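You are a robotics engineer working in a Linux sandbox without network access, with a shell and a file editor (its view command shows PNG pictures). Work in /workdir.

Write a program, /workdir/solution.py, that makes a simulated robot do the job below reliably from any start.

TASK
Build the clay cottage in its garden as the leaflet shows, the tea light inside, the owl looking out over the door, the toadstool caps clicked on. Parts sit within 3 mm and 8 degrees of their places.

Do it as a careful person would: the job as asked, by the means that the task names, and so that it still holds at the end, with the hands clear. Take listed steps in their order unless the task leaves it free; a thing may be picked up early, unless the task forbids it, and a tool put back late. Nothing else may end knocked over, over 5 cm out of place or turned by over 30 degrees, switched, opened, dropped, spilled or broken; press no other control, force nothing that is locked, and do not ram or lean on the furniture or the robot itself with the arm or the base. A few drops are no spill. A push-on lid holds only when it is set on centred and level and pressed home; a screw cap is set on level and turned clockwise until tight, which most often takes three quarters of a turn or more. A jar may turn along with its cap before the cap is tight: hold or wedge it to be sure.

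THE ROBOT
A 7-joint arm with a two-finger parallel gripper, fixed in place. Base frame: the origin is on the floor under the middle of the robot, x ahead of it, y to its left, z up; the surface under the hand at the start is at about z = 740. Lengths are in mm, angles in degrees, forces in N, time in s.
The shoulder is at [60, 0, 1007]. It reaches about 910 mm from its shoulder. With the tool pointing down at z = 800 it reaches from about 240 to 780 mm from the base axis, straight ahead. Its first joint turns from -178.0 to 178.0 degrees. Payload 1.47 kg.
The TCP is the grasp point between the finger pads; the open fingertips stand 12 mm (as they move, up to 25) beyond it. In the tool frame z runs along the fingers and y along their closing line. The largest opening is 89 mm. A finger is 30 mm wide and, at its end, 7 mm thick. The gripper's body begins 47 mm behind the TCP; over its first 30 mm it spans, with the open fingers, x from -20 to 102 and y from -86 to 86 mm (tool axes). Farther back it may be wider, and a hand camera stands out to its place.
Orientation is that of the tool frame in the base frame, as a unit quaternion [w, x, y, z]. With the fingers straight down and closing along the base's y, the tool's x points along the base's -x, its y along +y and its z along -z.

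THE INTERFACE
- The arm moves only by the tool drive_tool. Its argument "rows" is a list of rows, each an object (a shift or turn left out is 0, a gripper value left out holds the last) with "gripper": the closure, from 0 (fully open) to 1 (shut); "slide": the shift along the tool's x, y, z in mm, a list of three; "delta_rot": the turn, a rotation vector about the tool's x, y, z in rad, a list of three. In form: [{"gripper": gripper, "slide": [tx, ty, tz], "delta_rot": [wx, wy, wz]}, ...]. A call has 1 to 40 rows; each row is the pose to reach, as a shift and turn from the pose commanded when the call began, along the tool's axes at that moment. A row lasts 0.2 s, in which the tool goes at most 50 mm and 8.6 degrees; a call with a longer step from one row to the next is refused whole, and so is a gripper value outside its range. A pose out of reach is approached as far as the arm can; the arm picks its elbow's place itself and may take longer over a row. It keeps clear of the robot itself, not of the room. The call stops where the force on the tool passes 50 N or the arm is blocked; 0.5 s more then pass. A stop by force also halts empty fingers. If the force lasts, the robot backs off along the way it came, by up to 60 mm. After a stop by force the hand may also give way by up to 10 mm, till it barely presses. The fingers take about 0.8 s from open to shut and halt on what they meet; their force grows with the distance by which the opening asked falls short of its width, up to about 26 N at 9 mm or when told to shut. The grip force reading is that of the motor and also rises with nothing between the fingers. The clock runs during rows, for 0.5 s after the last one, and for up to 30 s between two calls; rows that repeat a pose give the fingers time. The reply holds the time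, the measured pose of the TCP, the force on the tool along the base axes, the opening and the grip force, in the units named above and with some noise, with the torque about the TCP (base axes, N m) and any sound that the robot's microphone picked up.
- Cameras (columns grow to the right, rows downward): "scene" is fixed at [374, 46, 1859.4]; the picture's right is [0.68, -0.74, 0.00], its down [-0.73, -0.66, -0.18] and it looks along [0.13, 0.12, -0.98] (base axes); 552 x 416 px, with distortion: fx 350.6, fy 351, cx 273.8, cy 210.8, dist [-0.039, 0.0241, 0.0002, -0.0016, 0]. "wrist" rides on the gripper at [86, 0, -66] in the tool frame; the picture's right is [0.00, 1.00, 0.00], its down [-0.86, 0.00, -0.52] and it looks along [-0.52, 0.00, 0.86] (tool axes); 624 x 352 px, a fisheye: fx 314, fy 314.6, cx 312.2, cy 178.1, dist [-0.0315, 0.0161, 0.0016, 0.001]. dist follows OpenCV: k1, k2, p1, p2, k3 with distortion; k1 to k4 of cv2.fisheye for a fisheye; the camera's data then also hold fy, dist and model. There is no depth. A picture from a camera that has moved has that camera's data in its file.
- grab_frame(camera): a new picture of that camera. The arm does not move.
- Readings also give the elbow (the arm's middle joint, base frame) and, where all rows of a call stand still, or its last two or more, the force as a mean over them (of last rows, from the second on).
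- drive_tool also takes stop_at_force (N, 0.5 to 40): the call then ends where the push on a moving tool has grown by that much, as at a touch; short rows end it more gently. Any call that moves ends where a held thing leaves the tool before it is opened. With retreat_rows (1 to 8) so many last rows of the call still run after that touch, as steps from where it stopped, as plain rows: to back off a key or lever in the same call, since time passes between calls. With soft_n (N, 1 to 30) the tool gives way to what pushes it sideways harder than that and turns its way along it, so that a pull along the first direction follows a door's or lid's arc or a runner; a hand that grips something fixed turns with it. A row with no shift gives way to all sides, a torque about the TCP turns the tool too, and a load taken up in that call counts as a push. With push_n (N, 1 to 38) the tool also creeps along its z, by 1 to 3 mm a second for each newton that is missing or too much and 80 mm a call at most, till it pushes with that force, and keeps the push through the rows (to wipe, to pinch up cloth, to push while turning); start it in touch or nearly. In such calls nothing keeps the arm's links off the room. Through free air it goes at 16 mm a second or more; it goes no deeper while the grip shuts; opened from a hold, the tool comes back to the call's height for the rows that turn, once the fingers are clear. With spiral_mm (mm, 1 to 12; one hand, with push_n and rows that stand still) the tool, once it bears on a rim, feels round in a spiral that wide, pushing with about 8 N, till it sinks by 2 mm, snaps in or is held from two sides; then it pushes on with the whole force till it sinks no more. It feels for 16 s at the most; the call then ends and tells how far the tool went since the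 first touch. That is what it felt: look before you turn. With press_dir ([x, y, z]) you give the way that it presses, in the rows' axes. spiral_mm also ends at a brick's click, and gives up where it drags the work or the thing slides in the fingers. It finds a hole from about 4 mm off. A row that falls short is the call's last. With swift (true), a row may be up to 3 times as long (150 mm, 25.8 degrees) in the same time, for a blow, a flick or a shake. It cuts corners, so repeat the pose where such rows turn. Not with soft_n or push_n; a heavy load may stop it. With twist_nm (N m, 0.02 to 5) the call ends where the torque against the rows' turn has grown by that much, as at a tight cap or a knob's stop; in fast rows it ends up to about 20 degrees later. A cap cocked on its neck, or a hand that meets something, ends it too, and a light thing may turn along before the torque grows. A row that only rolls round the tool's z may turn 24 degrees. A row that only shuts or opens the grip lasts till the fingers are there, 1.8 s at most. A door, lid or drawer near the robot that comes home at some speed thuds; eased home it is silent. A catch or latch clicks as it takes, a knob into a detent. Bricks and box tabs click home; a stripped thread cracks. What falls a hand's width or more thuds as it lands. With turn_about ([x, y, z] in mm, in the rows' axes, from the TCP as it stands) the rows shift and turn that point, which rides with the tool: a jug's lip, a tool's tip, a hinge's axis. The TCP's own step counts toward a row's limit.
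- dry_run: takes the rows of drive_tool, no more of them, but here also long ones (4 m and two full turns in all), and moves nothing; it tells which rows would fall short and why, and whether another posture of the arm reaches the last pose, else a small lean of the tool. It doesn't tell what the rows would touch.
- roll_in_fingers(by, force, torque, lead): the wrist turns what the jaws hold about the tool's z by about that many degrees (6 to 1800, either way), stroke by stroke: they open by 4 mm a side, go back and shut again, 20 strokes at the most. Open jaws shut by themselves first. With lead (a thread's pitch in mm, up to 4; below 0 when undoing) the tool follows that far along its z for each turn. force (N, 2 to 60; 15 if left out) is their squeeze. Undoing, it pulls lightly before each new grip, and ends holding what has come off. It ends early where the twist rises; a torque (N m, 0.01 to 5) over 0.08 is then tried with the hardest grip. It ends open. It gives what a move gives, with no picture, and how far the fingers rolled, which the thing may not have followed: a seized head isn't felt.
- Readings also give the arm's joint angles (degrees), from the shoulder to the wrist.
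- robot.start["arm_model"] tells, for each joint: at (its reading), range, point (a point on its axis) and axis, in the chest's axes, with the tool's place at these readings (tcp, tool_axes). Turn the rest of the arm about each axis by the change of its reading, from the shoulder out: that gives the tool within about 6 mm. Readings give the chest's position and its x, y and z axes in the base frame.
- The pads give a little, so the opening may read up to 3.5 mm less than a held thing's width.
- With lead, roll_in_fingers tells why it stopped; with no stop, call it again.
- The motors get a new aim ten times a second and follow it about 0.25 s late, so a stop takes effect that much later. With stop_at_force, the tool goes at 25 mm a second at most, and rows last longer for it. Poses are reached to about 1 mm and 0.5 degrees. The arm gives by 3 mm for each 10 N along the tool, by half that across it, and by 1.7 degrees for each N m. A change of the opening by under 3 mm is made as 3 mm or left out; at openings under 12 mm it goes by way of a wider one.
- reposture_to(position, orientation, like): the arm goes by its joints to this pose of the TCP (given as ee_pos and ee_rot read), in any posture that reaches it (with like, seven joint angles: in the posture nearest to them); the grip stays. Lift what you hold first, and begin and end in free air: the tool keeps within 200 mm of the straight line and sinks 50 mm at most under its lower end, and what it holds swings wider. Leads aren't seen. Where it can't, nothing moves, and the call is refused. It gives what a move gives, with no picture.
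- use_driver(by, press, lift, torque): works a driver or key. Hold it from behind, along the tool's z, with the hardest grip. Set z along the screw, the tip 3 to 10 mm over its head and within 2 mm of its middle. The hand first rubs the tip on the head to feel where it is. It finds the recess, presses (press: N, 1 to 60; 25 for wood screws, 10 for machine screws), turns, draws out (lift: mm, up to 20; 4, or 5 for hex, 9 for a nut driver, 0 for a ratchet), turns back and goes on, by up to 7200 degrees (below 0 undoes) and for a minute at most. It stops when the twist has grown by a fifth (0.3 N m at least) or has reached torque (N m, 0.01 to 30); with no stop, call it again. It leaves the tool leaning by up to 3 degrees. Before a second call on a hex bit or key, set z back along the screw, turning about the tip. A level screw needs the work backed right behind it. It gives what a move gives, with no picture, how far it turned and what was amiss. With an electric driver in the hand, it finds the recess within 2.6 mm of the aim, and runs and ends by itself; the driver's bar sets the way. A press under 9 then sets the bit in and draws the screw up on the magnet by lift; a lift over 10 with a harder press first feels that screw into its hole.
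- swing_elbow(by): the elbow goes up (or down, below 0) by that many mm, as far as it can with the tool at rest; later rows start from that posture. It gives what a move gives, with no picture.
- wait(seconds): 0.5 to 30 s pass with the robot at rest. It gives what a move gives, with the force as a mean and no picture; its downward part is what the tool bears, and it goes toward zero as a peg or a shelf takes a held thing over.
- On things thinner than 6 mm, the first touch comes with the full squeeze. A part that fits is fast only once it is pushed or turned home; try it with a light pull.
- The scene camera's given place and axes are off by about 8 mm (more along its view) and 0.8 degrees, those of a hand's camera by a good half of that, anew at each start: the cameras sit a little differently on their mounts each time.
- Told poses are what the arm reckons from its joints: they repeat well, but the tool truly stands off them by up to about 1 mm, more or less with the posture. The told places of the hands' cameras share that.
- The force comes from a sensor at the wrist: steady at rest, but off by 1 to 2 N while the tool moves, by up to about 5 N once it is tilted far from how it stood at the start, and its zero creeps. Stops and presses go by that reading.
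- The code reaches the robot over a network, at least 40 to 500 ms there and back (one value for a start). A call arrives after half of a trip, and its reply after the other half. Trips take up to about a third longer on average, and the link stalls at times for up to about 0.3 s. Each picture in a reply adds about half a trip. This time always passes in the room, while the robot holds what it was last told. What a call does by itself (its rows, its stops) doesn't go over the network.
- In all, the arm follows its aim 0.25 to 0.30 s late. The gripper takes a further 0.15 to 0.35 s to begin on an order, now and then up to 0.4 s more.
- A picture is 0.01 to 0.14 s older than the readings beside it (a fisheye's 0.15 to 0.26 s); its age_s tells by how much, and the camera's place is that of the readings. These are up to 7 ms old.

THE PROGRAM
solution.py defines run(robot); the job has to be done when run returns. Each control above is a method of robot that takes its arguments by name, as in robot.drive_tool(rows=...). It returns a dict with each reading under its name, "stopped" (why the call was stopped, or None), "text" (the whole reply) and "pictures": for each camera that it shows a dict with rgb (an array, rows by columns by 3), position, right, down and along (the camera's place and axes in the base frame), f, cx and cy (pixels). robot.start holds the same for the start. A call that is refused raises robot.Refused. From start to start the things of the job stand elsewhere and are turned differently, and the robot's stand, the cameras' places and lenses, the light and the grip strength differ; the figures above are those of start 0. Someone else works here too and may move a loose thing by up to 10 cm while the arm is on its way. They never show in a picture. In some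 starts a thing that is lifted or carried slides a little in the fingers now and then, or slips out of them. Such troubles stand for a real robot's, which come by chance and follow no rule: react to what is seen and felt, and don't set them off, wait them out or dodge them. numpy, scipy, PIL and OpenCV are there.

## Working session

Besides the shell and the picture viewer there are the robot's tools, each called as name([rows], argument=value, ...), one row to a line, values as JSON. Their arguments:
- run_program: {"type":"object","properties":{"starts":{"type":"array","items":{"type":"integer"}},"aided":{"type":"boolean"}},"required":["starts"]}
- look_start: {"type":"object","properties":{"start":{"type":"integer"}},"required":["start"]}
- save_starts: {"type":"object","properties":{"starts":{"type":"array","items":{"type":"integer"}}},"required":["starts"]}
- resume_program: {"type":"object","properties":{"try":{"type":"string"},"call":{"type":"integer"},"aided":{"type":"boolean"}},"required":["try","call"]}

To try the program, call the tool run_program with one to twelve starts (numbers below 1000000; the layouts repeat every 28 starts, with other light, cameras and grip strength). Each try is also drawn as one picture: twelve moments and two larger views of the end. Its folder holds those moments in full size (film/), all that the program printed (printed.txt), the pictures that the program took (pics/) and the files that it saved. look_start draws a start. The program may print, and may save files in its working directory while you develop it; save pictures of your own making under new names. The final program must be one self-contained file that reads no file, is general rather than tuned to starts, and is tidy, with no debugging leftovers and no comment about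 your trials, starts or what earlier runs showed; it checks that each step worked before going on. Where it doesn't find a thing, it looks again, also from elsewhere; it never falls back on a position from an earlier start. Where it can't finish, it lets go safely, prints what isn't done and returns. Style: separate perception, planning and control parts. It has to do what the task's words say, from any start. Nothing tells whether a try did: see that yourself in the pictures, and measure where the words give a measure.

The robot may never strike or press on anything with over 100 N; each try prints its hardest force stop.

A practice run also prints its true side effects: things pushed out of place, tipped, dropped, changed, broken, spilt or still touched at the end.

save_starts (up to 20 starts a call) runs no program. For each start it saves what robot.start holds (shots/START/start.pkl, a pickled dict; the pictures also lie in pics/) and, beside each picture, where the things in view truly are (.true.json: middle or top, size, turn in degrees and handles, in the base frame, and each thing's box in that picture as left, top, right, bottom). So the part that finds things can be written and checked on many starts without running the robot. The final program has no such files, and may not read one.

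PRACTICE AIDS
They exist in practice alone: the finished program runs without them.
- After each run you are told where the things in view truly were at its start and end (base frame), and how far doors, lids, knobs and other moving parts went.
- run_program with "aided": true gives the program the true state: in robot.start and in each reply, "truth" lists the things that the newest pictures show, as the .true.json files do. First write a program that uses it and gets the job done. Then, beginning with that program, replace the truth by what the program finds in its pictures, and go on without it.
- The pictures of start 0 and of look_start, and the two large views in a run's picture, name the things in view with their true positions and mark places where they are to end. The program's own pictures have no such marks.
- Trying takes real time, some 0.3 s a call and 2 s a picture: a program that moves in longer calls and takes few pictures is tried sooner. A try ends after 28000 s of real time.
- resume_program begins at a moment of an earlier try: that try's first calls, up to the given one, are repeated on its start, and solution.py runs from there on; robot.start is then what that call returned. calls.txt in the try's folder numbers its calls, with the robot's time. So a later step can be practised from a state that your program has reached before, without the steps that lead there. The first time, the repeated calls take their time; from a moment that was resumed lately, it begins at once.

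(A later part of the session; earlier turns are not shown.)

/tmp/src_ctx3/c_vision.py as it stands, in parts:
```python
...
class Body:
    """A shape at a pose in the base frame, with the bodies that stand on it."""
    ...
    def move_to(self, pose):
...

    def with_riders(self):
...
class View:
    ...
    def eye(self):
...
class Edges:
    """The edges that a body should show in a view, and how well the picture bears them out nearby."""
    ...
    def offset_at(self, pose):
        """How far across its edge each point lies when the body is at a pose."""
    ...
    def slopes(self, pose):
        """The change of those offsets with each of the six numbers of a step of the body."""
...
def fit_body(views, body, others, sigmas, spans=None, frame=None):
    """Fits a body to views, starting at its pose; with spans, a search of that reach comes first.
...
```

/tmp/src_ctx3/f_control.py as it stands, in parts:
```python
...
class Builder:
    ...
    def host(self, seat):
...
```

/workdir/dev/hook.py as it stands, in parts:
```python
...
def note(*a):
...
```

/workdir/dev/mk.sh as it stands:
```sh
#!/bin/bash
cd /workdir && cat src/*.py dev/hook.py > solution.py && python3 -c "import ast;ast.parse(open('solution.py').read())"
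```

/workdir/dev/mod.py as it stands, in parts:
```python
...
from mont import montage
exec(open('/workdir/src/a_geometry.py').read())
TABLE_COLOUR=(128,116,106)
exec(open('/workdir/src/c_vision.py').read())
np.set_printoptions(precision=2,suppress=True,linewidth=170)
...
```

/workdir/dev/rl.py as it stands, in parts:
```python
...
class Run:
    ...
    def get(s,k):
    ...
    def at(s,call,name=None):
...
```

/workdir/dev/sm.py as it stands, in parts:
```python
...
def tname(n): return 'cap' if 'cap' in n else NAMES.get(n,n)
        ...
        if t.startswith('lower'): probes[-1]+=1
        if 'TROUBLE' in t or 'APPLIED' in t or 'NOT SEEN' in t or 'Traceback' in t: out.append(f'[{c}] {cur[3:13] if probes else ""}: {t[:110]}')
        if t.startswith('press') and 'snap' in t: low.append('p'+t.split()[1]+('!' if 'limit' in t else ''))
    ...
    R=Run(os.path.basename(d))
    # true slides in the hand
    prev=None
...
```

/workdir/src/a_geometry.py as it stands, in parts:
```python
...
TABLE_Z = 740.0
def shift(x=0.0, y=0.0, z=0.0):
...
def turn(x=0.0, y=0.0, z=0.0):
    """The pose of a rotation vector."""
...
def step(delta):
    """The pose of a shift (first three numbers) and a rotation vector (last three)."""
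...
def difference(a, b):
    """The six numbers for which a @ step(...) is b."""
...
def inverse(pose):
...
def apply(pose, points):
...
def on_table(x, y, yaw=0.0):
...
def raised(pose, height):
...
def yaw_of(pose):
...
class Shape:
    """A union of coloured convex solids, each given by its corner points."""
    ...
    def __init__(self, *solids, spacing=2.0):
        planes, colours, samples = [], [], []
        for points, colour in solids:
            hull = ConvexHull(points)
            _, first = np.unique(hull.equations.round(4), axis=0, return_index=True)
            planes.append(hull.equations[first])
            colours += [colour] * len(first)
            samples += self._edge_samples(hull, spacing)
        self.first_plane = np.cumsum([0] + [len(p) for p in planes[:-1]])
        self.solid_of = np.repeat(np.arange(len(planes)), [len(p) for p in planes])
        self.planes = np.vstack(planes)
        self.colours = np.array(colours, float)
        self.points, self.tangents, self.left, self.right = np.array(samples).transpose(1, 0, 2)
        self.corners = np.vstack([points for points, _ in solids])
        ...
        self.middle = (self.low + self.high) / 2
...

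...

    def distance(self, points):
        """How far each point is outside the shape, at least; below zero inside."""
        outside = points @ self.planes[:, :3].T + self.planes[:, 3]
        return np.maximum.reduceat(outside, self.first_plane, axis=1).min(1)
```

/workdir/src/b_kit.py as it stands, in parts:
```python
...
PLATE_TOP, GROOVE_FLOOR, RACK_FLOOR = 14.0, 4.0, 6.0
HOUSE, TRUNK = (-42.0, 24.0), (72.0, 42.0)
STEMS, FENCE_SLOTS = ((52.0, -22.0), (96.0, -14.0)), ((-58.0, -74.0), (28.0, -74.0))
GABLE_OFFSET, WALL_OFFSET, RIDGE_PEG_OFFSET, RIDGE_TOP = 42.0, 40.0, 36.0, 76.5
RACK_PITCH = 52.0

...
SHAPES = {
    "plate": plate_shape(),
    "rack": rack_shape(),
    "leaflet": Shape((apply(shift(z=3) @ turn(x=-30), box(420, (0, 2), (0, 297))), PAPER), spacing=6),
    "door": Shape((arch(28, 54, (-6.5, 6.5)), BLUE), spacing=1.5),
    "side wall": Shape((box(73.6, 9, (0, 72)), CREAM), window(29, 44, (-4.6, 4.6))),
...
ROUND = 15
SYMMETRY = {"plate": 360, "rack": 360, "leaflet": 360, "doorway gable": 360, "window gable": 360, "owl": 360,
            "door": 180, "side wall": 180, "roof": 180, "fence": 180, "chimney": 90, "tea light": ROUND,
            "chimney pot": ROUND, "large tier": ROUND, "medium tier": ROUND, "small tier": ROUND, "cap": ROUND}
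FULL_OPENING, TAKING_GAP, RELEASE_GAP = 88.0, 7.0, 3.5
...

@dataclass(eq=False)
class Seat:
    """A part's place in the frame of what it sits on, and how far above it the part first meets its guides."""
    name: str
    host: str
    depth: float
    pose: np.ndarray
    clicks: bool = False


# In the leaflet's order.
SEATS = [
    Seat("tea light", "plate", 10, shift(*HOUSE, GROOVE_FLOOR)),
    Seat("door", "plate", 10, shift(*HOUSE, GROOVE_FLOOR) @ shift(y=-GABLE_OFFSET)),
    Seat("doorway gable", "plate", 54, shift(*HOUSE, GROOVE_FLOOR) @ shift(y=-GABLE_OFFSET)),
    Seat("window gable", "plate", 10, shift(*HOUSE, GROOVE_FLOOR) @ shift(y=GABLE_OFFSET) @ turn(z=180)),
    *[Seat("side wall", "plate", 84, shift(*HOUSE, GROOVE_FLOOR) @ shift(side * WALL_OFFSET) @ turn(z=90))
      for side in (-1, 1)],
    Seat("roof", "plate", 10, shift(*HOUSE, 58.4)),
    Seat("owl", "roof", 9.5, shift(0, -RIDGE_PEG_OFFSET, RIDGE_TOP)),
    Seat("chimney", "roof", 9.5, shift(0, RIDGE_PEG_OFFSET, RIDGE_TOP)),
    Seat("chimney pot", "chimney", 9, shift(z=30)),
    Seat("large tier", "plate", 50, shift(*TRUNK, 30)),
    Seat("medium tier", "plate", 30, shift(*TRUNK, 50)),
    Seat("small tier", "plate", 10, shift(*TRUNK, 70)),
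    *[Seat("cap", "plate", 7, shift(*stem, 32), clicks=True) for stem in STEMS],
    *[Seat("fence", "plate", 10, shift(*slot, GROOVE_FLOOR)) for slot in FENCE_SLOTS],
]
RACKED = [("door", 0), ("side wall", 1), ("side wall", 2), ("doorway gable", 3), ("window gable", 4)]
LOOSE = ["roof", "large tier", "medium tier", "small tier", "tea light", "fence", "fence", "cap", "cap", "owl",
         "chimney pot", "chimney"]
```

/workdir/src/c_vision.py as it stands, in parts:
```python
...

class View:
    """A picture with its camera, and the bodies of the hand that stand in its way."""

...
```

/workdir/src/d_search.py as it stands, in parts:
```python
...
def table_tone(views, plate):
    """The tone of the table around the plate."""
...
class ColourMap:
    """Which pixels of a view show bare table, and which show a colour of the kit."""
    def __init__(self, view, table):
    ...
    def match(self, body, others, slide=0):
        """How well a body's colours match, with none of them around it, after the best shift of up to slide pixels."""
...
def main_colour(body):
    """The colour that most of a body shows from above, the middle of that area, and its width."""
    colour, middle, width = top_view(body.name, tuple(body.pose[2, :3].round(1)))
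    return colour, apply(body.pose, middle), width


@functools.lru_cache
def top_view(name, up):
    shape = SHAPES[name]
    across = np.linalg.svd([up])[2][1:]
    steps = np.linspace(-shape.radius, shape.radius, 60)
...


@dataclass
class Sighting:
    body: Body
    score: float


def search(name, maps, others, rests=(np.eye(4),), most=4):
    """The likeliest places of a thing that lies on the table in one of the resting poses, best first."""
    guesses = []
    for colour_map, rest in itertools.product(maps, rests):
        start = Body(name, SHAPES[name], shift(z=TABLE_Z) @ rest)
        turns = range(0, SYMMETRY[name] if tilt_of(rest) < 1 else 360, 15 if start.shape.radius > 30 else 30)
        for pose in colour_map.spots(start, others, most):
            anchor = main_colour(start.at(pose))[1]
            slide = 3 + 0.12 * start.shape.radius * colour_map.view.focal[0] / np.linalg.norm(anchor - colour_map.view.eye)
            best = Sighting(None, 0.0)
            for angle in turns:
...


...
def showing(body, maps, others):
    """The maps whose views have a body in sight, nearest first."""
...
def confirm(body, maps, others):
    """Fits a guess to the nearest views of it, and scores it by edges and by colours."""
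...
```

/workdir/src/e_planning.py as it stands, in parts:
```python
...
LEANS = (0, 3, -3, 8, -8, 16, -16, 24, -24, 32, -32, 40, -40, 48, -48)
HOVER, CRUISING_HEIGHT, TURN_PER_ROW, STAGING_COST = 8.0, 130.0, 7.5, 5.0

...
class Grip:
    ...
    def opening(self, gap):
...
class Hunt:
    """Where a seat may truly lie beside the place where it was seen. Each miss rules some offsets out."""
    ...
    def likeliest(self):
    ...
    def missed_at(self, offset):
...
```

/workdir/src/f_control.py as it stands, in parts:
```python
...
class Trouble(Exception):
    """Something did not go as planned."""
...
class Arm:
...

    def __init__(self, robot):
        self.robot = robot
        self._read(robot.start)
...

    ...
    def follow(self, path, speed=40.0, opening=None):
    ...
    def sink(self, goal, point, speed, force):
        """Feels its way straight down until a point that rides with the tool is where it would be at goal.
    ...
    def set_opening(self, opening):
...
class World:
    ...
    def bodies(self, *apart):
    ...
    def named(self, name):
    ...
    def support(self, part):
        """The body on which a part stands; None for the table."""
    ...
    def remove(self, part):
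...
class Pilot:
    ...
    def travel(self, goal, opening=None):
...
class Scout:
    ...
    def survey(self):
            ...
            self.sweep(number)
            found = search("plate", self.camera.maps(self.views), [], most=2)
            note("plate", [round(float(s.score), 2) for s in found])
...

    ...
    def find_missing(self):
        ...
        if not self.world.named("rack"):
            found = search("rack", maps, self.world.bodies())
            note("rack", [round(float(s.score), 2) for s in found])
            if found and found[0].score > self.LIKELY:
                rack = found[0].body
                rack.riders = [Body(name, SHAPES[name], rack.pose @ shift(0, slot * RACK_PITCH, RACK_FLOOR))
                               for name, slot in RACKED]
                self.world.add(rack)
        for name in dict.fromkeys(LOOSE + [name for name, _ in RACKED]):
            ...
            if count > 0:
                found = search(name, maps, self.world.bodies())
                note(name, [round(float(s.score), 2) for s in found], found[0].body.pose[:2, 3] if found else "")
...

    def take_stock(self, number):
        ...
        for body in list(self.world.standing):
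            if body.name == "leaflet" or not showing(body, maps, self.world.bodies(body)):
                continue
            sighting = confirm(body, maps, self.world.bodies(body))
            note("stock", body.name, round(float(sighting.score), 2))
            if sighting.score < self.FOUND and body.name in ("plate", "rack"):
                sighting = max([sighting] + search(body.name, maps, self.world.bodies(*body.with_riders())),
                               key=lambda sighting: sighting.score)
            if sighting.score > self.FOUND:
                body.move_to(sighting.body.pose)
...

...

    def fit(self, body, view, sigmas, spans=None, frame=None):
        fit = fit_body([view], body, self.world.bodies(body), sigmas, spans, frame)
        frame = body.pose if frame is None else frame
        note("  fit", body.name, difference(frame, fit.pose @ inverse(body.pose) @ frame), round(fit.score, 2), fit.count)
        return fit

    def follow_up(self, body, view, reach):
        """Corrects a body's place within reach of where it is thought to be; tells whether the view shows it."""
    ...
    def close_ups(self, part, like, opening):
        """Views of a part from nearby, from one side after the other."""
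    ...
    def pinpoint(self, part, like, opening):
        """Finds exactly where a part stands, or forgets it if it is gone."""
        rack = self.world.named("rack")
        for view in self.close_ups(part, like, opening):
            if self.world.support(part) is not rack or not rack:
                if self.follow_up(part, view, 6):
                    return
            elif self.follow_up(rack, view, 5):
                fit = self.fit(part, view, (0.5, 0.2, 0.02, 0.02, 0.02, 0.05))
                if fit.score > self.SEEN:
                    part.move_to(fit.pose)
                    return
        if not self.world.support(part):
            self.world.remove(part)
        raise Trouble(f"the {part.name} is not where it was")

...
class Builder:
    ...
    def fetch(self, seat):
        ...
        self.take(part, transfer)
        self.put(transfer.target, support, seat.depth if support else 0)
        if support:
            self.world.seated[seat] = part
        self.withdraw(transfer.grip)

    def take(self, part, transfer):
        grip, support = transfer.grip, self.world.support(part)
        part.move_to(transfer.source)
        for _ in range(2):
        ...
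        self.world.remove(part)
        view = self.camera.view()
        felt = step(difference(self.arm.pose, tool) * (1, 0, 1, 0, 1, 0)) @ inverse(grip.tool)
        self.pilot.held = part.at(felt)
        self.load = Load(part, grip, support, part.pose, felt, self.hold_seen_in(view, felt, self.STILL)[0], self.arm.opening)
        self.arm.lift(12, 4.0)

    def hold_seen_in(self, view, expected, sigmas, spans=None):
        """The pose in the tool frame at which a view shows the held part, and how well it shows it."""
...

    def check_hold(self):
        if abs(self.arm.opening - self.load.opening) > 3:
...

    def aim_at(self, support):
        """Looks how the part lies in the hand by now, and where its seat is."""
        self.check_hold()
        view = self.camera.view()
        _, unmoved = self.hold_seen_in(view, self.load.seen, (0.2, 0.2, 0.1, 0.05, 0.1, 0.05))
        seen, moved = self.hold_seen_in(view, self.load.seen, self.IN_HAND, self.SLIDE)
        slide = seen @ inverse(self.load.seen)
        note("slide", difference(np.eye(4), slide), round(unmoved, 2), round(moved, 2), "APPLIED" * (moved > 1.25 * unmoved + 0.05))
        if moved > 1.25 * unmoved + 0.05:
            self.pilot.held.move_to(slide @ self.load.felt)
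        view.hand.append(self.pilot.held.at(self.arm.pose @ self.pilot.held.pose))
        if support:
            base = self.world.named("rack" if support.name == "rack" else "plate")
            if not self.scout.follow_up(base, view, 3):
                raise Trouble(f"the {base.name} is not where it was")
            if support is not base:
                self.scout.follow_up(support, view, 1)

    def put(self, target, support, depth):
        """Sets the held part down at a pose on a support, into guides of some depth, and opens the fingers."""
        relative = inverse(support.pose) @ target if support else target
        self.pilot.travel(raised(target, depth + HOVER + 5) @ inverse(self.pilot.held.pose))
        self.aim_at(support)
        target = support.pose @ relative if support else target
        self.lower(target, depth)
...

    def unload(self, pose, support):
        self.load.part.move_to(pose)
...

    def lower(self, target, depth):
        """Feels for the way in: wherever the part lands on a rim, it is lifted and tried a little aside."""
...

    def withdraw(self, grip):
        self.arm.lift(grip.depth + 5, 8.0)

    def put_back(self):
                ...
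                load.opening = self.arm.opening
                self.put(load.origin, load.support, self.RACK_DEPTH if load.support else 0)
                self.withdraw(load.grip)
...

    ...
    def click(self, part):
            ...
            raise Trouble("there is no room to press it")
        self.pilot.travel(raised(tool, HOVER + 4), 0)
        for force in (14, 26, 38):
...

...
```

View /workdir/v/m.png

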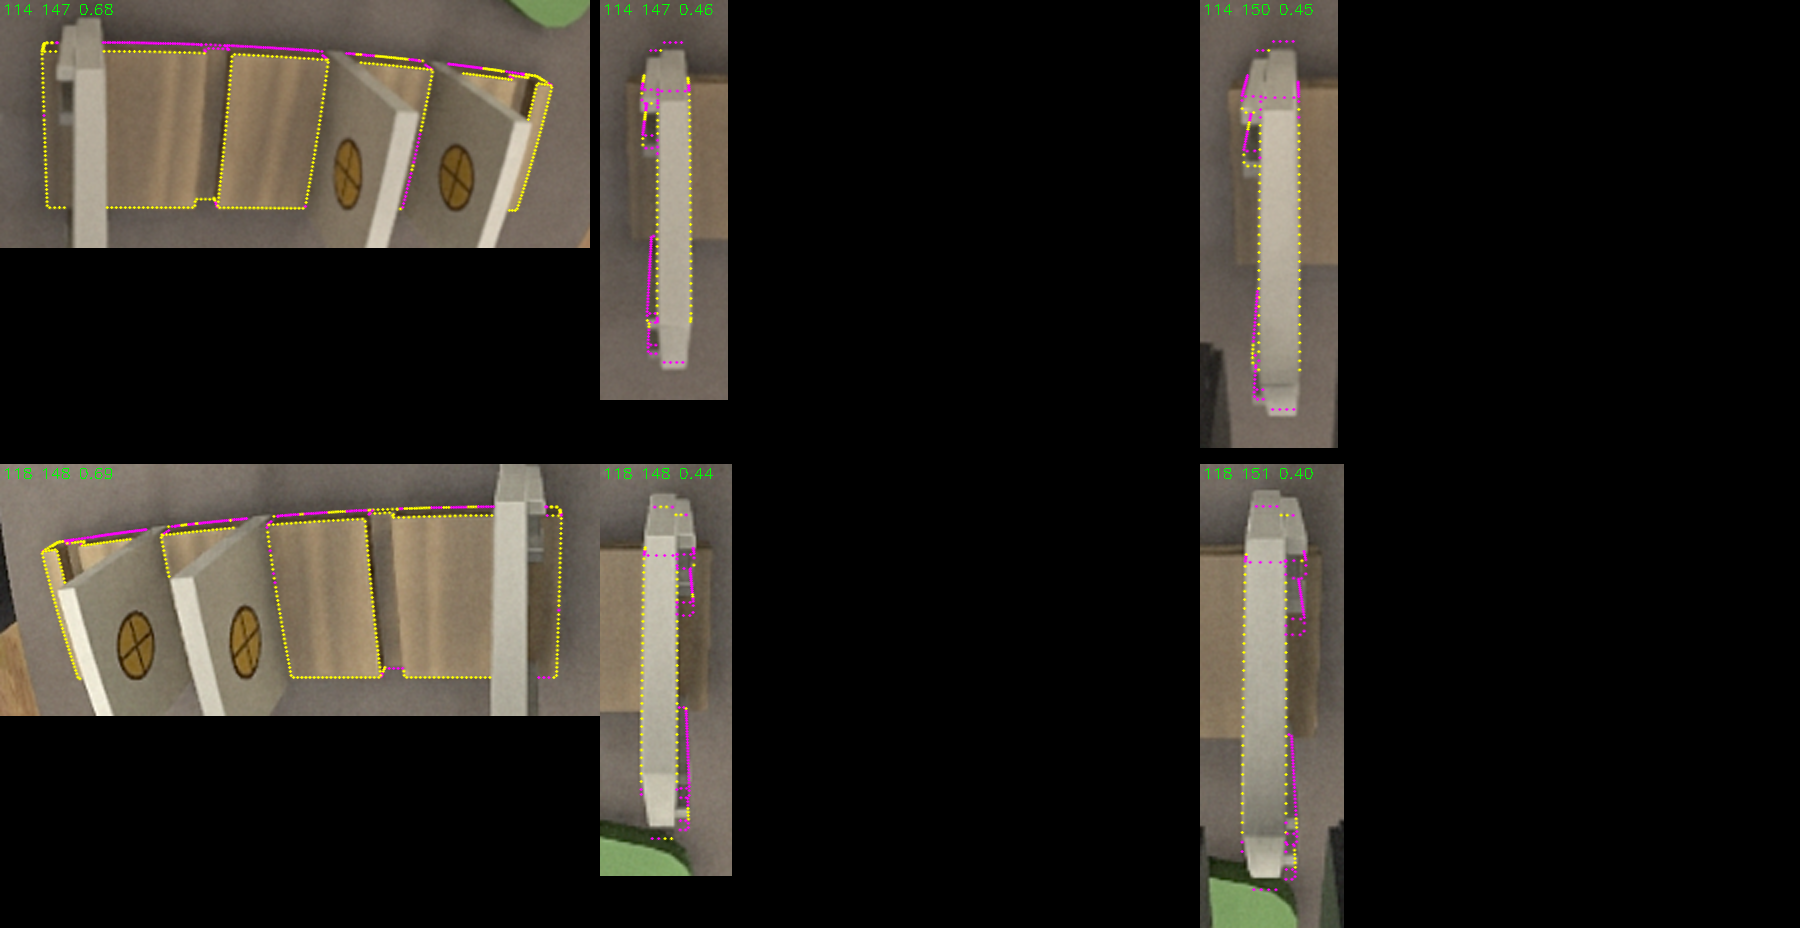

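```bash
cd /workdir && cat > /tmp/q8.py <<'E'
exec(open('/workdir/dev/rl.py').read())
R=Run('017_start116')
for c,n,k,o in R.moves:
    if 286<c<296: print(c,n,len(k.get('rows',[])),np.round(o['ee_pos']),o['opening'],o.get('heard'),(o['stopped'] or '')[:50])
seen=None
for v in R.views:
    if 280<v['call']<320:
        print(v['call'],[(t['centre'],t['tilt'],t['yaw']) for t in v['truth'] if 'medium' in t['name']])
print([o['text'] for c,n,k,o in R.moves if c==292])
R=Run('017_start115')
for v in R.views:
    if 295<v['call']<325:
        print(v['call'],[(t['centre'],t['tilt'],t['yaw']) for t in v['truth'] if 'large' in t['name']])
E
python3 /tmp/q8.py; for s in 117 113; do sed -n '/== fence/,$p' runs/017_start$s/notes.txt | cut -c1-100 | awk '/lower/{n++; l=$0; next} {if(n){print "   ",n,l; n=0}; print}'; done
```

```text
288 drive_tool 11 [381. 534. 766.] 58.0 None 
289 drive_tool 2 [381. 534. 766.] 42.8 None 
291 drive_tool 9 [380. 533. 777.] 42.8 None 
292 drive_tool 8 [380. 533. 887.] 22.1 None stopped in row 6: the held thing left the tool; th
293 drive_tool 2 [380. 533. 887.] 0.0 None 
294 drive_tool 11 [ 376.  526. 1110.] 0.0 None 
295 reposture_to 0 [ 266.  343. 1110.] 0.0 None 
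284 [([380.0, 534.0, 750.0], 0, -168.0)]
287 [([380.0, 534.0, 750.0], 0, -168.0)]
290 [([381.0, 534.0, 750.0], 0, -167.0)]
298 [([380.0, 536.0, 750.0], 0, -170.0)]
300 [([380.0, 536.0, 750.0], 0, -170.0)]
302 [([380.0, 536.0, 750.0], 0, -170.0)]
304 [([380.0, 536.0, 750.0], 0, -170.0)]
306 [([380.0, 536.0, 750.0], 0, -170.0)]
308 [([380.0, 536.0, 750.0], 0, -170.0)]
313 [([380.0, 536.0, 750.0], 0, -170.0)]
316 [([380.0, 536.0, 750.0], 0, -170.0)]
319 [([381.0, 536.0, 750.0], 0, -170.0)]
["time_s: 636.5\nee_pos: [380.3, 533.4, 887.4]\nee_rot: [-0.002, 0.866, 0.499, 0.0]\nforce: [-0.9, -0.3, -0.1]\ntorque: [0.05, -0.14, 0.0]\nopening: 22.1\ngrasp_force: 1.6\njoint angles: [54.1, 33.8, 6.4, 83.6, -3.7, 62.8, 1.2]\nelbow: [175.9, 171.0, 1221.9]\njoints allow a turn about the tool's z of: [190.0, -190.0]\nchest position: [-0.2, -0.0, 1007.1]\nchest axes: [[1.0, 0.0, 0.0], [0.0, 1.0, 0.0], [0.0, 0.0, 1.0]]\nstopped in row 6: the held thing left the tool; the commanded pose is now the measured one"]
300 [([179.0, 392.0, 750.0], 0, 133.0)]
303 [([179.0, 392.0, 750.0], 0, 133.0)]
306 [([179.0, 392.0, 750.0], 0, 133.0)]
314 [([206.0, 487.0, 750.0], 0, 134.0)]
316 [([206.0, 487.0, 750.0], 0, 134.0)]
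318 [([206.0, 487.0, 750.0], 0, 134.0)]
320 [([206.0, 487.0, 750.0], 0, 134.0)]
322 [([206.0, 487.0, 750.0], 0, 134.0)]
324 [([206.0, 487.0, 750.0], 0, 134.0)]
[380] == fence 6.6 w 57.2 lean 16 tip 0  [None, 18.2, 6.6]
[384]   fit fence [ 0.    0.16  0.    0.   -0.    0.76] 0.51 356
[387]   fit fence [ 0.19  0.08 -0.04  0.    0.   -0.01] 0.52 328
[389] gripped 57.4 57.2 [-0.1  0.4  0. ] [-0.16 -0.29 -0.47 -0.12  0.2  -0.05]
[390]   fit fence [-0.13  0.35 -0.01 -0.   -0.06  0.  ] 0.34 305
[395]   fit fence [ 0.04 -0.01  0.02 -0.   -0.    0.  ] 0.4 305
[395]   fit fence [ 0.09 -0.03  0.32 -0.02 -1.92  0.  ] 0.4 302
[395] slide [ 0.09 -0.03  0.32 -0.02 -1.92  0.  ] 0.4 0.4 
[395]   fit plate [ 0.91  1.55  0.05 -0.   -0.    0.06] 0.73 263
    14 [423] lower [-1.   -0.2  -0.25] [-1.07 -0.77  1.34  0.23  0.02 -0.09] [-0.1 -0.1  0.7] stopped in ro
[429]   fit plate [-0.47 -1.24  0.04 -0.   -0.   -0.12] 0.81 357
[429]   fit fence [-0.41  0.41  0.88  0.82 -0.15 -0.39] 0.67 255
[429]   fit fence [-0.11  0.61  0.   -0.    0.   -0.08] 0.63 252
[429] == fence 7.6 w 5.8 lean 40 tip 0  [7.6]
[433]   fit fence [ 1.34  0.56  0.    0.    0.   -0.14] 0.59 204
[436]   fit fence [-0.26 -0.16 -0.04  0.   -0.    0.03] 0.54 184
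[438] gripped 5.9 5.8 [ 0.6  0.  -0.3] [ 0.33 -0.39  0.2   0.08 -0.02 -0.11]
[439]   fit fence [ 0.02  0.32  0.02 -0.01 -0.05  0.  ] 0.46 83
[444]   fit fence [ 0.   -0.02  0.    0.   -0.    0.  ] 0.61 83
[444]   fit fence [ 0.27 -0.01 -0.07  0.02 -0.31  0.  ] 0.61 83
[444] slide [ 0.27 -0.01 -0.07  0.02 -0.31  0.  ] 0.61 0.61 
[444]   fit plate [-0.08  0.67  0.01  0.   -0.    0.31] 0.71 447
    10 [464] lower [-0.4 -0.8  0. ] [-0.26 -0.74  0.53 -0.01 -0.04  0.17] [ 0.5 -0.3  0.3] stopped in row 1
[470]   fit plate [ 0.16 -0.39  0.07  0.   -0.   -0.22] 0.63 658
[470]   fit fence [-0.59 -0.02  0.1  -1.11 -0.29  0.53] 0.76 195
[470]   fit fence [-0.4   0.18  0.   -0.   -0.    0.06] 0.56 202
[472] cpu 39 s
[578] == fence 5.7 w 57.2 lean 16 tip 0  [5.8, 5.7]
[583]   fit fence [-0.11  0.79  0.01  0.    0.    0.09] 0.62 349
[586]   fit fence [-0.08 -0.05  0.16  0.    0.   -0.08] 0.52 331
[588] gripped 57.1 57.2 [ 0.  -0.7 -0.1] [ 0.29 -0.12 -0.47 -0.16  0.07  0.19]
[589]   fit fence [ 0.08  0.37 -0.11  0.    0.03 -0.  ] 0.29 299
[594]   fit fence [ 0.1   0.03 -0.    0.    0.01 -0.  ] 0.4 296
[594]   fit fence [ 0.86  0.07 -0.97  0.05 -0.12 -0.01] 0.47 290
[594] slide [ 0.86  0.07 -0.97  0.05 -0.12 -0.01] 0.4 0.47 
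[594]   fit plate [ 0.23  0.95  0.    0.   -0.   -0.  ] 0.85 274
    3 [600] lower [ 0.  -0.4  0. ] [-0.02  0.08  0.01  0.12  0.17 -0.05] [0.2 0.8 0.2] stopped in row 13 
[605]   fit plate [ 0.1  -0.61 -0.02  0.   -0.    0.02] 0.8 341
[605]   fit fence [ 0.21  0.46  0.08  1.75 -0.01  0.22] 0.61 312
[605]   fit fence [ 0.14 -0.11 -0.    0.   -0.    0.05] 0.52 313
[605] == fence 2.8 w 5.8 lean 8 tip 0  [2.8]
[609]   fit fence [ 1.    0.39  0.01 -0.    0.   -0.48] 0.77 201
[612]   fit fence [-0.05 -0.02  0.06  0.   -0.    0.04] 0.7 175
[614] gripped 6.1 5.8 [-0.2 -0.5 -0.6] [ 0.35 -0.24  0.53  0.22 -0.23  0.14]
[615]   fit fence [ 0.32  0.27 -0.01 -0.   -0.   -0.  ] 0.56 61
[620]   fit fence [-0.01  0.02 -0.   -0.   -0.    0.  ] 0.58 60
[620]   fit fence [ 0.26  0.06  0.53 -0.01 -1.3   0.  ] 0.57 60
[620] slide [ 0.26  0.06  0.53 -0.01 -1.3   0.  ] 0.58 0.57 
[620]   fit plate [0.02 0.14 0.   0.   0.   0.  ] 0.75 164
    10 [640] lower [0.  0.6 0. ] [ 0.82  0.64 -0.1  -0.   -0.13  0.06] [-0.6  0.6  0.1] stopped in row 18 
[646]   fit plate [-0.1   0.05 -0.02 -0.   -0.   -0.11] 0.73 520
[646]   fit fence [-0.91  0.6   0.17  0.11  0.44  0.36] 0.69 184
[646]   fit fence [-0.33  0.52 -0.   -0.   -0.    0.1 ] 0.72 184
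[648] cpu 67 s
```

```bash
cd /workdir && cp -r src /tmp/src_ctx5a && python3 - <<'E'
def rep(a,b):
    global s
    assert s.count(a)==1,(s.count(a),a)
    s=s.replace(a,b)
# geometry
s=open('src/a_geometry.py').read()
rep('''        planes, colours, samples = [], [], []
''','''        self.solids, self.spacing = solids, spacing
        planes, colours, samples = [], [], []
''')
open('src/a_geometry.py','w').write(s)
# kit
s=open('src/b_kit.py').read()
a=s.index('@dataclass(eq=False)\nclass Seat'); b=s.index('RACKED =')
s=s[:a]+'''@dataclass(eq=False)
class Seat:
    """A part's place in the frame of what it sits on.

    The part first meets its guides at depth above that place; well beside it, it lands at the height of ledge.
    """
    name: str
    host: str
    depth: float
    ledge: float
    pose: np.ndarray
    clicks: bool = False


# In the leaflet's order.
SEATS = [
    Seat("tea light", "plate", 10, 10, shift(*HOUSE, GROOVE_FLOOR)),
    Seat("door", "plate", 10, 10, shift(*HOUSE, GROOVE_FLOOR) @ shift(y=-GABLE_OFFSET)),
    Seat("doorway gable", "plate", 54, 10, shift(*HOUSE, GROOVE_FLOOR) @ shift(y=-GABLE_OFFSET)),
    Seat("window gable", "plate", 10, 10, shift(*HOUSE, GROOVE_FLOOR) @ shift(y=GABLE_OFFSET) @ turn(z=180)),
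    *[Seat("side wall", "plate", 84, 68, shift(*HOUSE, GROOVE_FLOOR) @ shift(side * WALL_OFFSET) @ turn(z=90))
      for side in (-1, 1)],
    Seat("roof", "plate", 10, 8.5, shift(*HOUSE, 58.4)),
    Seat("owl", "roof", 9.5, 9.5, shift(0, -RIDGE_PEG_OFFSET, RIDGE_TOP)),
    Seat("chimney", "roof", 9.5, 9.5, shift(0, RIDGE_PEG_OFFSET, RIDGE_TOP)),
    Seat("chimney pot", "chimney", 9, 9, shift(z=30)),
    Seat("large tier", "plate", 50, 50, shift(*TRUNK, 30)),
    Seat("medium tier", "plate", 30, 30, shift(*TRUNK, 50)),
    Seat("small tier", "plate", 10, 10, shift(*TRUNK, 70)),
    *[Seat("cap", "plate", 7, 7, shift(*stem, 32), clicks=True) for stem in STEMS],
    *[Seat("fence", "plate", 10, 10, shift(*slot, GROOVE_FLOOR)) for slot in FENCE_SLOTS],
]
'''+s[b:]
rep('''RACK_PITCH = 52.0''','''RACK_PITCH, RACK_DEPTH = 52.0, 8.0''')
open('src/b_kit.py','w').write(s)
# vision
s=open('src/c_vision.py').read()
rep('''    def distance(self, points):
        return self.shape.distance(apply(inverse(self.pose), points))
''','''    def as_one(self):
        """The body and its riders as a single body."""
        solids = [(apply(inverse(self.pose) @ body.pose, points), colour)
                  for body in self.with_riders() for points, colour in body.shape.solids]
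        return Body(self.name, Shape(*solids), self.pose) if self.riders else self

    def distance(self, points):
        return self.shape.distance(apply(inverse(self.pose), points))
''')
open('src/c_vision.py','w').write(s)
s=open('src/d_search.py').read()
rep('''top_view(body.name, tuple''','''top_view(body.shape, tuple''')
rep('''def top_view(name, up):
    shape = SHAPES[name]
''','''def top_view(shape, up):
''')
rep('''def search(name, maps, others, rests=(np.eye(4),), most=4):
    """The likeliest places of a thing that lies on the table in one of the resting poses, best first."""
''','''def search(thing, maps, others, rests=(np.eye(4),), most=4):
    """The likeliest places of a body that lies on the table in one of the resting poses, best first."""
''')
rep('''        start = Body(name, SHAPES[name], shift(z=TABLE_Z) @ rest)
        turns = range(0, SYMMETRY[name] if''','''        start = thing.at(shift(z=TABLE_Z) @ rest)
        turns = range(0, SYMMETRY[thing.name] if''')
open('src/d_search.py','w').write(s)
s=open('src/c_vision.py').read()
rep('''class View:
''','''def new_body(name, pose=np.eye(4)):
    return Body(name, SHAPES[name], pose)


class View:
''')
open('src/c_vision.py','w').write(s)
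s=open('src/e_planning.py').read()
rep('''HOVER, CRUISING_HEIGHT, TURN_PER_ROW, STAGING_COST = 8.0,''','''HOVER, CRUISING_HEIGHT, TURN_PER_ROW, STAGING_COST = 18.0,''')
open('src/e_planning.py','w').write(s)
# control
s=open('src/f_control.py').read()
rep('''search("plate", self.camera''','''search(new_body("plate"), self.camera''')
rep('''            found = search("rack", maps, self.world.bodies())
''','''            rack = new_body("rack")
            rack.riders = [new_body(name, shift(0, slot * RACK_PITCH, RACK_FLOOR)) for name, slot in RACKED]
            found = search(rack.as_one(), maps, self.world.bodies())
''')
rep('''                rack = found[0].body
                rack.riders = [Body(name, SHAPES[name], rack.pose @ shift(0, slot * RACK_PITCH, RACK_FLOOR))
                               for name, slot in RACKED]
''','''                rack.move_to(found[0].body.pose)
''')
rep('''found = search(name, maps''','''found = search(new_body(name), maps''')
rep('''            sighting = confirm(body, maps, self.world.bodies(body))
''','''            whole, others = body.as_one(), self.world.bodies(*body.with_riders())
            sighting = confirm(whole, maps, others)
''')
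rep('''                sighting = max([sighting] + search(body.name, maps, self.world.bodies(*body.with_riders())),
                               key=lambda sighting: sighting.score)
''','''                sighting = max([sighting] + search(whole, maps, others), key=lambda sighting: sighting.score)
''')
rep('''not showing(body, maps, self.world.bodies(body))''','''not showing(body, maps, self.world.bodies(*body.with_riders()))''')
rep('''        rack = self.world.named("rack")
        for view in self.close_ups(part, like, opening):
            if self.world.support(part) is not rack or not rack:
                if self.follow_up(part, view, 6):
                    return
            elif self.follow_up(rack, view, 5):
                fit = self.fit(part, view, (0.5, 0.2, 0.02, 0.02, 0.02, 0.05))
''','''        rack = self.world.support(part)
        for view in self.close_ups(part, turn(z=40) @ like if rack else like, opening):
            if not rack:
                if self.follow_up(part, view, 6):
                    return
            elif self.follow_up(rack, view, 5):
                fit = self.fit(part, view, (3, 0.2, 0.02, 0.02, 0.02, 0.05), (8, 0, 0, 0, 0, 0))
''')
rep('''        if not self.world.support(part):
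            self.world.remove(part)
''','''        if not rack:
            self.world.remove(part)
''')
rep('''    def fit(self, body, view, sigmas, spans=None, frame=None):
        fit = fit_body([view], body, self.world.bodies(body), sigmas, spans, frame)
        frame = body.pose if frame is None else frame
        note("  fit", body.name, difference(frame, fit.pose @ inverse(body.pose) @ frame), round(fit.score, 2), fit.count)
''','''    def fit(self, body, view, sigmas, spans=None):
        fit = fit_body([view], body, self.world.bodies(body), sigmas, spans)
        note("  fit", body.name, difference(body.pose, fit.pose), round(fit.score, 2), fit.count)
''')
a=s.index('@dataclass\nclass Load'); b=s.index('    def __init__(self, robot):\n        self.arm, self.world')
s=s[:a]+'''@dataclass
class Load:
    """A part in the hand: its grip, where it came from, and the opening at which the fingers met it."""
    part: Body
    grip: Grip
    support: Body
    origin: np.ndarray
    opening: float


class Builder:
    """Puts the kit together, part by part."""

    ATTEMPTS, PROBES, HOME, BESIDE = 6, 26, 3.5, 3.5

'''+s[b:]
rep('''        self.put(transfer.target, support, seat.depth if support else 0)
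        if support:
            self.world.seated[seat] = part
''','''        if support:
            self.put(transfer.target, host, seat.depth, seat.ledge)
            part.move_to(host.pose @ seat.pose)
            self.world.seated[seat] = part
        else:
            self.put(transfer.target)
''')
rep('''        view = self.camera.view()
        felt = step(difference(self.arm.pose, tool) * (1, 0, 1, 0, 1, 0)) @ inverse(grip.tool)
        self.pilot.held = part.at(felt)
        self.load = Load(part, grip, support, part.pose, felt, self.hold_seen_in(view, felt, self.STILL)[0], self.arm.opening)
''','''        self.pilot.held = part.at(step(difference(self.arm.pose, tool) * (1, 0, 1, 0, 1, 0)) @ inverse(grip.tool))
        self.load = Load(part, grip, support, part.pose, self.arm.opening)
''')
a=s.index('    def hold_seen_in'); b=s.index('    def check_hold')
s=s[:a]+s[b:]
a=s.index('    def aim_at'); b=s.index('    def unload')
s=s[:a]+'''    def aim_at(self, support):
        """Looks past the held part at what it is to sit on."""
        view = self.camera.view()
        view.hand.append(self.pilot.held.at(self.arm.pose @ self.pilot.held.pose))
        base = self.world.named("rack" if support.name == "rack" else "plate")
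        if not self.scout.follow_up(base, view, 3):
            raise Trouble(f"the {base.name} is not where it was")
        if support is not base:
            self.scout.follow_up(support, view, 1)

    def put(self, target, support=None, depth=0.0, ledge=0.0):
        """Sets the held part down at a pose, on the table or into the guides of a support, and opens the fingers."""
        self.pilot.travel(raised(target, depth + HOVER) @ inverse(self.pilot.held.pose))
        if support:
            relative = inverse(support.pose) @ target
            self.aim_at(support)
            target = support.pose @ relative
            self.insert(target, depth + HOVER, ledge)
        else:
            self.touch_down(target, np.eye(4), HOVER)
        self.arm.set_opening(self.load.grip.opening(RELEASE_GAP))
        self.unload(target, support)

'''+s[b:]
a=s.index('    def lower'); b=s.index('    def withdraw')
s=s[:a]+'''    def touch_down(self, target, offset, height, force=3.0):
        """Lowers the held part from a height at an offset from a target; gives where it touched, from that target."""
        held = self.pilot.held
        goal = target @ offset @ inverse(held.pose)
        start = raised(goal, height)
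        self.arm.follow([raised(self.arm.aim, max(start[2, 3] - self.arm.aim[2, 3] - 3, 0)), start], 3.0)
        self.arm.sink(raised(goal, -6), held.pose[:3, 3], 1.0, force)
        self.check_hold()
        reached = inverse(target) @ self.arm.pose @ held.pose
        note("lower", difference(np.eye(4), offset)[[0, 1, 5]], difference(np.eye(4), reached), self.arm.force, (self.arm.stopped or "")[:17], self.arm.heard)
        return reached

    def insert(self, target, clear, ledge):
        """Feels for the way in: wherever the part lands on a rim, it is lifted and tried a little aside.

        A part that has slid in the fingers would seem to land on a rim when it is home, so after some misses its
        length is gauged on the ledge beside the seat.
        """
        held = self.pilot.held
        hunt, height = Hunt(held.shape), clear
        for probe in range(self.PROBES):
            if probe % 12 == 2:
                slide = self.touch_down(target, shift(y=self.BESIDE), clear)[2, 3] - ledge
                note("gauge", round(slide, 1), "APPLIED" * (abs(slide) > 2))
                height = ledge + 4
                if abs(slide) > 2:
                    held.move_to(inverse(self.arm.pose) @ raised(self.arm.pose @ held.pose, -slide))
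                    hunt = Hunt(held.shape)
            reached = self.touch_down(target, hunt.likeliest(), height, min(3 + probe / 3, 7))
            if reached[2, 3] < self.HOME:
                return
            if reached[2, 3] < height - 10:
                hunt = Hunt(held.shape)
            height = reached[2, 3] + 4
            hunt.missed_at(reached)
        raise Trouble("it does not go in")

'''+s[b:]
rep('''self.put(load.origin, load.support, self.RACK_DEPTH if load.support else 0)''','''self.put(load.origin, load.support, *[RACK_DEPTH * bool(load.support)] * 2)''')
rep('''        self.pilot.travel(raised(tool, HOVER + 4), 0)''','''        self.pilot.travel(raised(tool, HOVER), 0)''')
open('src/f_control.py','w').write(s)
E
cat > /tmp/q9.py <<'E'
exec(open('/workdir/dev/rl.py').read())
for d in sorted(glob.glob('/workdir/runs/01[67]_*')):
    R=Run(d.split('/')[-1]); corr=R.views[12]['correction']
    V=[R.view(i) for i in range(6)]
    for v in V: v.pose=v.told@corr
    f=[f for f in R.fits if f['name']=='plate'][-1]; plate=new_body('plate',f['fit'])
    lf=[new_body(n,P) for n,P in f['others'] if n=='leaflet']; tr=[P for n,P in f['others'] if n=='rack'][0]
    maps=[ColourMap(v,table_tone(V,plate)) for v in V]
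    rack=new_body('rack'); rack.riders=[new_body(n,shift(0,k*RACK_PITCH,RACK_FLOOR)) for n,k in RACKED]
    t=time.time(); found=search(rack.as_one(),maps,[plate]+lf)
    print(d[-3:],[round(float(s.score),2) for s in found],difference(tr,found[0].body.pose)[[0,1,5]],'%.1fs'%(time.time()-t),main_colour(rack.as_one())[0])
E
python3 /tmp/q9.py
```

```text
119 [0.68, 0.13] [-0.18  0.26  0.05] 4.4s (np.float64(175.0), np.float64(142.0), np.float64(100.0))
120 [0.7] [-0.21  0.45  0.09] 4.1s (np.float64(175.0), np.float64(142.0), np.float64(100.0))
112 [0.78, 0.11] [0.39 0.73 0.07] 4.1s (np.float64(175.0), np.float64(142.0), np.float64(100.0))
113 [0.74, 0.14] [-0.45 -0.28  0.02] 4.8s (np.float64(175.0), np.float64(142.0), np.float64(100.0))
114 [0.75, 0.08, 0.08] [0.03 0.93 0.1 ] 5.0s (np.float64(175.0), np.float64(142.0), np.float64(100.0))
115 [0.75, 0.11, 0.1, 0.08] [ 0.07  0.42 -0.06] 5.5s (np.float64(175.0), np.float64(142.0), np.float64(100.0))
116 [0.7, 0.07] [ 0.12 -0.04 -0.04] 4.8s (np.float64(175.0), np.float64(142.0), np.float64(100.0))
117 [0.77] [0.02 0.08 0.01] 4.7s (np.float64(175.0), np.float64(142.0), np.float64(100.0))
118 [0.77] [-0.16  0.28 -0.08] 4.8s (np.float64(175.0), np.float64(142.0), np.float64(100.0))
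134 [0.72] [-8.51  0.22 -1.93] 4.7s (np.float64(175.0), np.float64(142.0), np.float64(100.0))
```

```bash
cd /workdir && cat > /tmp/q10.py <<'E'
exec(open('/workdir/dev/rl.py').read())
from collections import defaultdict
G=defaultdict(list)
for d in sorted(glob.glob('/workdir/runs/01[67]_*')):
    R=Run(d.split('/')[-1])
    for k,f in enumerate(R.fits):
        if f['name']!='plate' or f['count']<650: continue
        v,b,o,f=R.get(k); e=Edges(v,b,o,5,b.pose,most=3000)
        er,st=e.match(e.offset_at(b.pose),1.5); S=e.slopes(b.pose); P=e.points; eye=apply(inverse(b.pose),v.eye)
        def grp(name,mask,axis):
            m=mask&(st>0.4)&(np.abs(S[:,axis])>0.5)&(np.abs(S[:,axis])>4*np.abs(S[:,1-axis]))
            if m.sum()>8: G[name+(' eye+' if eye[axis]>P[m,axis].mean() else ' eye-')].append(np.median(er[m]/S[m,axis]))
        x,y,z=P.T
        for nm,zz in (('top',14),('bot',0)):
            lv=np.abs(z-zz)<0.5
            grp(f'outline y-92 {nm}',lv&(y<-91.5),1); grp(f'outline y+92 {nm}',lv&(y>91.5),1); grp(f'outline x-125 {nm}',lv&(x<-124.5),0); grp(f'outline x+125 {nm}',lv&(x>124.5),0)
        top=np.abs(z-14)<0.5
        for i,(sx,sy) in enumerate(FENCE_SLOTS):
            ins=top&(np.abs(x-sx)<32)&(np.abs(y-sy)<8)
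            grp(f'slot{i} y-',ins&(y<sy-7.5),1); grp(f'slot{i} y+',ins&(y>sy+7.5),1); grp(f'slot{i} x-',ins&(x<sx-31.5),0); grp(f'slot{i} x+',ins&(x>sx+31.5),0)
        for yy in (-23.1,-12.9,60.9,71.1): grp(f'groove y{yy}',top&(np.abs(y-yy)<0.1)&(x<10)&(x>-95),1)
        for xx in (-87.1,-76.9,-7.1,3.1): grp(f'groove x{xx}',top&(np.abs(x-xx)<0.1)&(y<60)&(y>-12),0)
for k in sorted(G): 
    if len(G[k])>3: print('%-28s n%3d  %+.2f  sd %.2f'%(k,len(G[k]),np.median(G[k]),np.std(G[k])))
E
python3 /tmp/q10.py
```

```text
groove x-7.1 eye+            n 77  +0.01  sd 1.05
groove x-7.1 eye-            n 71  -0.01  sd 0.28
groove x-76.9 eye+           n103  -0.07  sd 0.21
groove x-76.9 eye-           n 36  -0.10  sd 0.11
groove x-87.1 eye+           n 95  +0.06  sd 0.18
groove x-87.1 eye-           n 38  -0.11  sd 0.19
groove x3.1 eye+             n 70  +0.04  sd 0.93
groove x3.1 eye-             n 76  -0.05  sd 0.51
groove y-12.9 eye+           n 74  +0.04  sd 0.34
groove y-12.9 eye-           n 44  -0.08  sd 0.11
groove y-23.1 eye+           n 78  -0.01  sd 0.17
groove y-23.1 eye-           n 57  -0.14  sd 0.49
groove y60.9 eye+            n 29  +0.10  sd 0.36
groove y60.9 eye-            n104  +0.06  sd 0.82
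groove y71.1 eye+            n 26  +0.06  sd 0.07
groove y71.1 eye-            n 90  -0.00  sd 0.13
outline x+125 top eye+       n  5  +0.02  sd 0.09
outline x+125 top eye-       n142  -0.05  sd 0.12
outline x-125 top eye+       n157  +0.02  sd 0.16
outline x-125 top eye-       n 16  +0.08  sd 0.09
outline y+92 bot eye+        n 12  +0.07  sd 0.31
outline y+92 top eye+        n 23  -0.08  sd 0.11
outline y+92 top eye-        n149  -0.05  sd 0.10
outline y-92 bot eye-        n  4  -0.36  sd 0.49
outline y-92 top eye+        n147  +0.09  sd 0.08
outline y-92 top eye-        n 10  -0.01  sd 0.07
slot0 x+ eye+                n 15  -0.03  sd 0.15
slot0 x- eye-                n  7  +0.00  sd 0.11
slot0 y+ eye+                n125  +0.08  sd 0.10
slot0 y+ eye-                n 23  +0.09  sd 0.13
slot0 y- eye+                n137  -0.04  sd 0.16
slot0 y- eye-                n 10  -0.22  sd 0.08
slot1 x- eye-                n 20  -0.03  sd 0.06
slot1 y+ eye+                n140  +0.09  sd 0.09
slot1 y+ eye-                n 25  +0.05  sd 1.77
slot1 y- eye+                n141  -0.00  sd 0.13
slot1 y- eye-                n 10  -0.02  sd 0.08
```

```bash
cd /workdir && ls runs/017_start112 runs/017_start112/film | head -40; grep -l "truly" runs/017_start112/* 2>/dev/null; du -sh runs; df -h /workdir | tail -1
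python3 - <<'E'
s=open('/workdir/dev/sm.py').read()
a=s.index("    # true slides")
s=s[:a]+'''    last={}
    for v in R.views:
        for t in v['truth'] or []:
            last.setdefault(tname(t['name']),[]).append((v['call'],t))
    if not last: continue
    P=last['plate'][-1][1]; plate=on_table(*P['centre'][:2],P['yaw']); host={'plate':plate}; bad=[]
    fit=[f for f in R.fits if f['name']=='plate'][-1]['fit']
    if np.abs(difference(plate,fit)).max()<1.5: host={'plate':fit}
    for seat in SEATS:
        pose=host[seat.name]=host[seat.host]@seat.pose; mid=apply(pose,SHAPES[seat.name].middle)
        if seat.name not in last: bad.append(seat.name+' unseen'); continue
        c=max(c for c,t in last[seat.name] if np.linalg.norm(np.array(t['centre'])-mid)<30) if any(np.linalg.norm(np.array(t['centre'])-mid)<30 for c,t in last[seat.name]) else 0
        T=[t for cc,t in last[seat.name] if cc==c]
        if not T: bad.append(seat.name+' not there'); continue
        t=min(T,key=lambda t:np.linalg.norm(np.array(t['centre'])-mid)); e=np.array(t['centre'])-mid
        sy=SYMMETRY[seat.name]; dy=0 if sy==ROUND else (t['yaw']-yaw_of(pose)+sy/2)%sy-sy/2
        if np.linalg.norm(e)>(3.2 if seat.name=='owl' else 2.4) or abs(dy)>4 or t['tilt']>2: bad.append(f'{seat.name} {e.round(1)} yaw {dy:.0f} tilt {t["tilt"]}')
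    print('     TRUTH', 'ok' if not bad else bad)
'''
s=s.replace("if 'TROUBLE' in t or","if t.startswith('gauge') and 'APPLIED' not in t: low.append('g'+t.split()[1])\n        if 'TROUBLE' in t or")
open('/workdir/dev/sm.py','w').write(s)
E
python3 dev/sm.py 017 | grep "start\|TRUTH" | cut -c1-200; dev/mk.sh
```

```text
runs/017_start112:
calls.txt
film
film.png
log.pkl
notes.txt
pics
printed.txt
solution.py

runs/017_start112/film:
00_0s.png
01_34s.png
02_92s.png
03_121s.png
04_154s.png
05_218s.png
06_276s.png
07_382s.png
08_471s.png
09_590s.png
10_813s.png
11_888s.png
runs/017_start112/solution.py
1.6G	runs
/dev/vda        252G  3.0G   79G   4% /
017_start112 probes 1,1,1,1,1,1,1,0,1,1,1,1,1,1,1,1,2,1 p26 p14  cpu 47 s
     TRUTH ['owl not there', 'chimney not there', 'chimney pot not there', 'cap unseen', 'cap unseen']
017_start113 probes 2,0,0,0,1,31,1,1,3,1,1,1,2,1,1,1,5,1,1,3,10 rack[0.4, 0.24] p26 p14  cpu 67 s
     TRUTH ['owl not there', 'chimney not there', 'chimney pot not there', 'cap unseen', 'cap unseen', 'fence [ 0.5 -1.8 -1.8] yaw 0 tilt 0', 'fence [-0.  -1.8 -1.8] yaw 0 tilt 0']
017_start114 probes 1,0,0,1,1,31,31,0,1,1,1,1,1,1,1,1,1,1,1,1,2,1 plate[0.52] rack[0.52, 0.21] p26 p14  cpu 58 s
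     TRUTH ['owl not there', 'chimney not there', 'chimney pot not there', 'cap unseen', 'cap unseen']
017_start115 probes 2,0,5,3,7,1,2,1,1,1,1,0,1,1,1,1,1,1,2 plate[0.52] rack[0.48, 0.13] p26 p26!  cpu 47 s
     TRUTH ['cap unseen', 'cap unseen']
017_start116 probes 1,1,2,1,1,1,1,1,2,1,6,0,1,1,1,1,1,1 rack[0.51, 0.16] p26 p26  cpu 44 s
     TRUTH ['cap not there']
017_start117 probes 9,1,1,1,1,1,1,1,1,1,1,1,1,1,1,14,10 rack[0.46, 0.15] p14 p14  cpu 39 s
     TRUTH ['owl not there', 'chimney not there', 'chimney pot not there', 'cap unseen', 'cap unseen']
017_start118 probes 1,0,0,1,1,1,13,1,1,1,1,1,1,1,5,1,1,1,4 rack[0.52] p26 p26  cpu 48 s
     TRUTH ['owl not there', 'chimney not there', 'chimney pot not there', 'cap unseen', 'cap unseen']
017_start134 probes 1,3,1,1,1,31,83,0,0 rack[0.44]  cpu 42 s
     TRUTH ['side wall not there', 'roof not there', 'owl not there', 'chimney not there', 'chimney pot not there', 'large tier not there', 'medium tier not there', 'small tier not there', 'cap unseen
```

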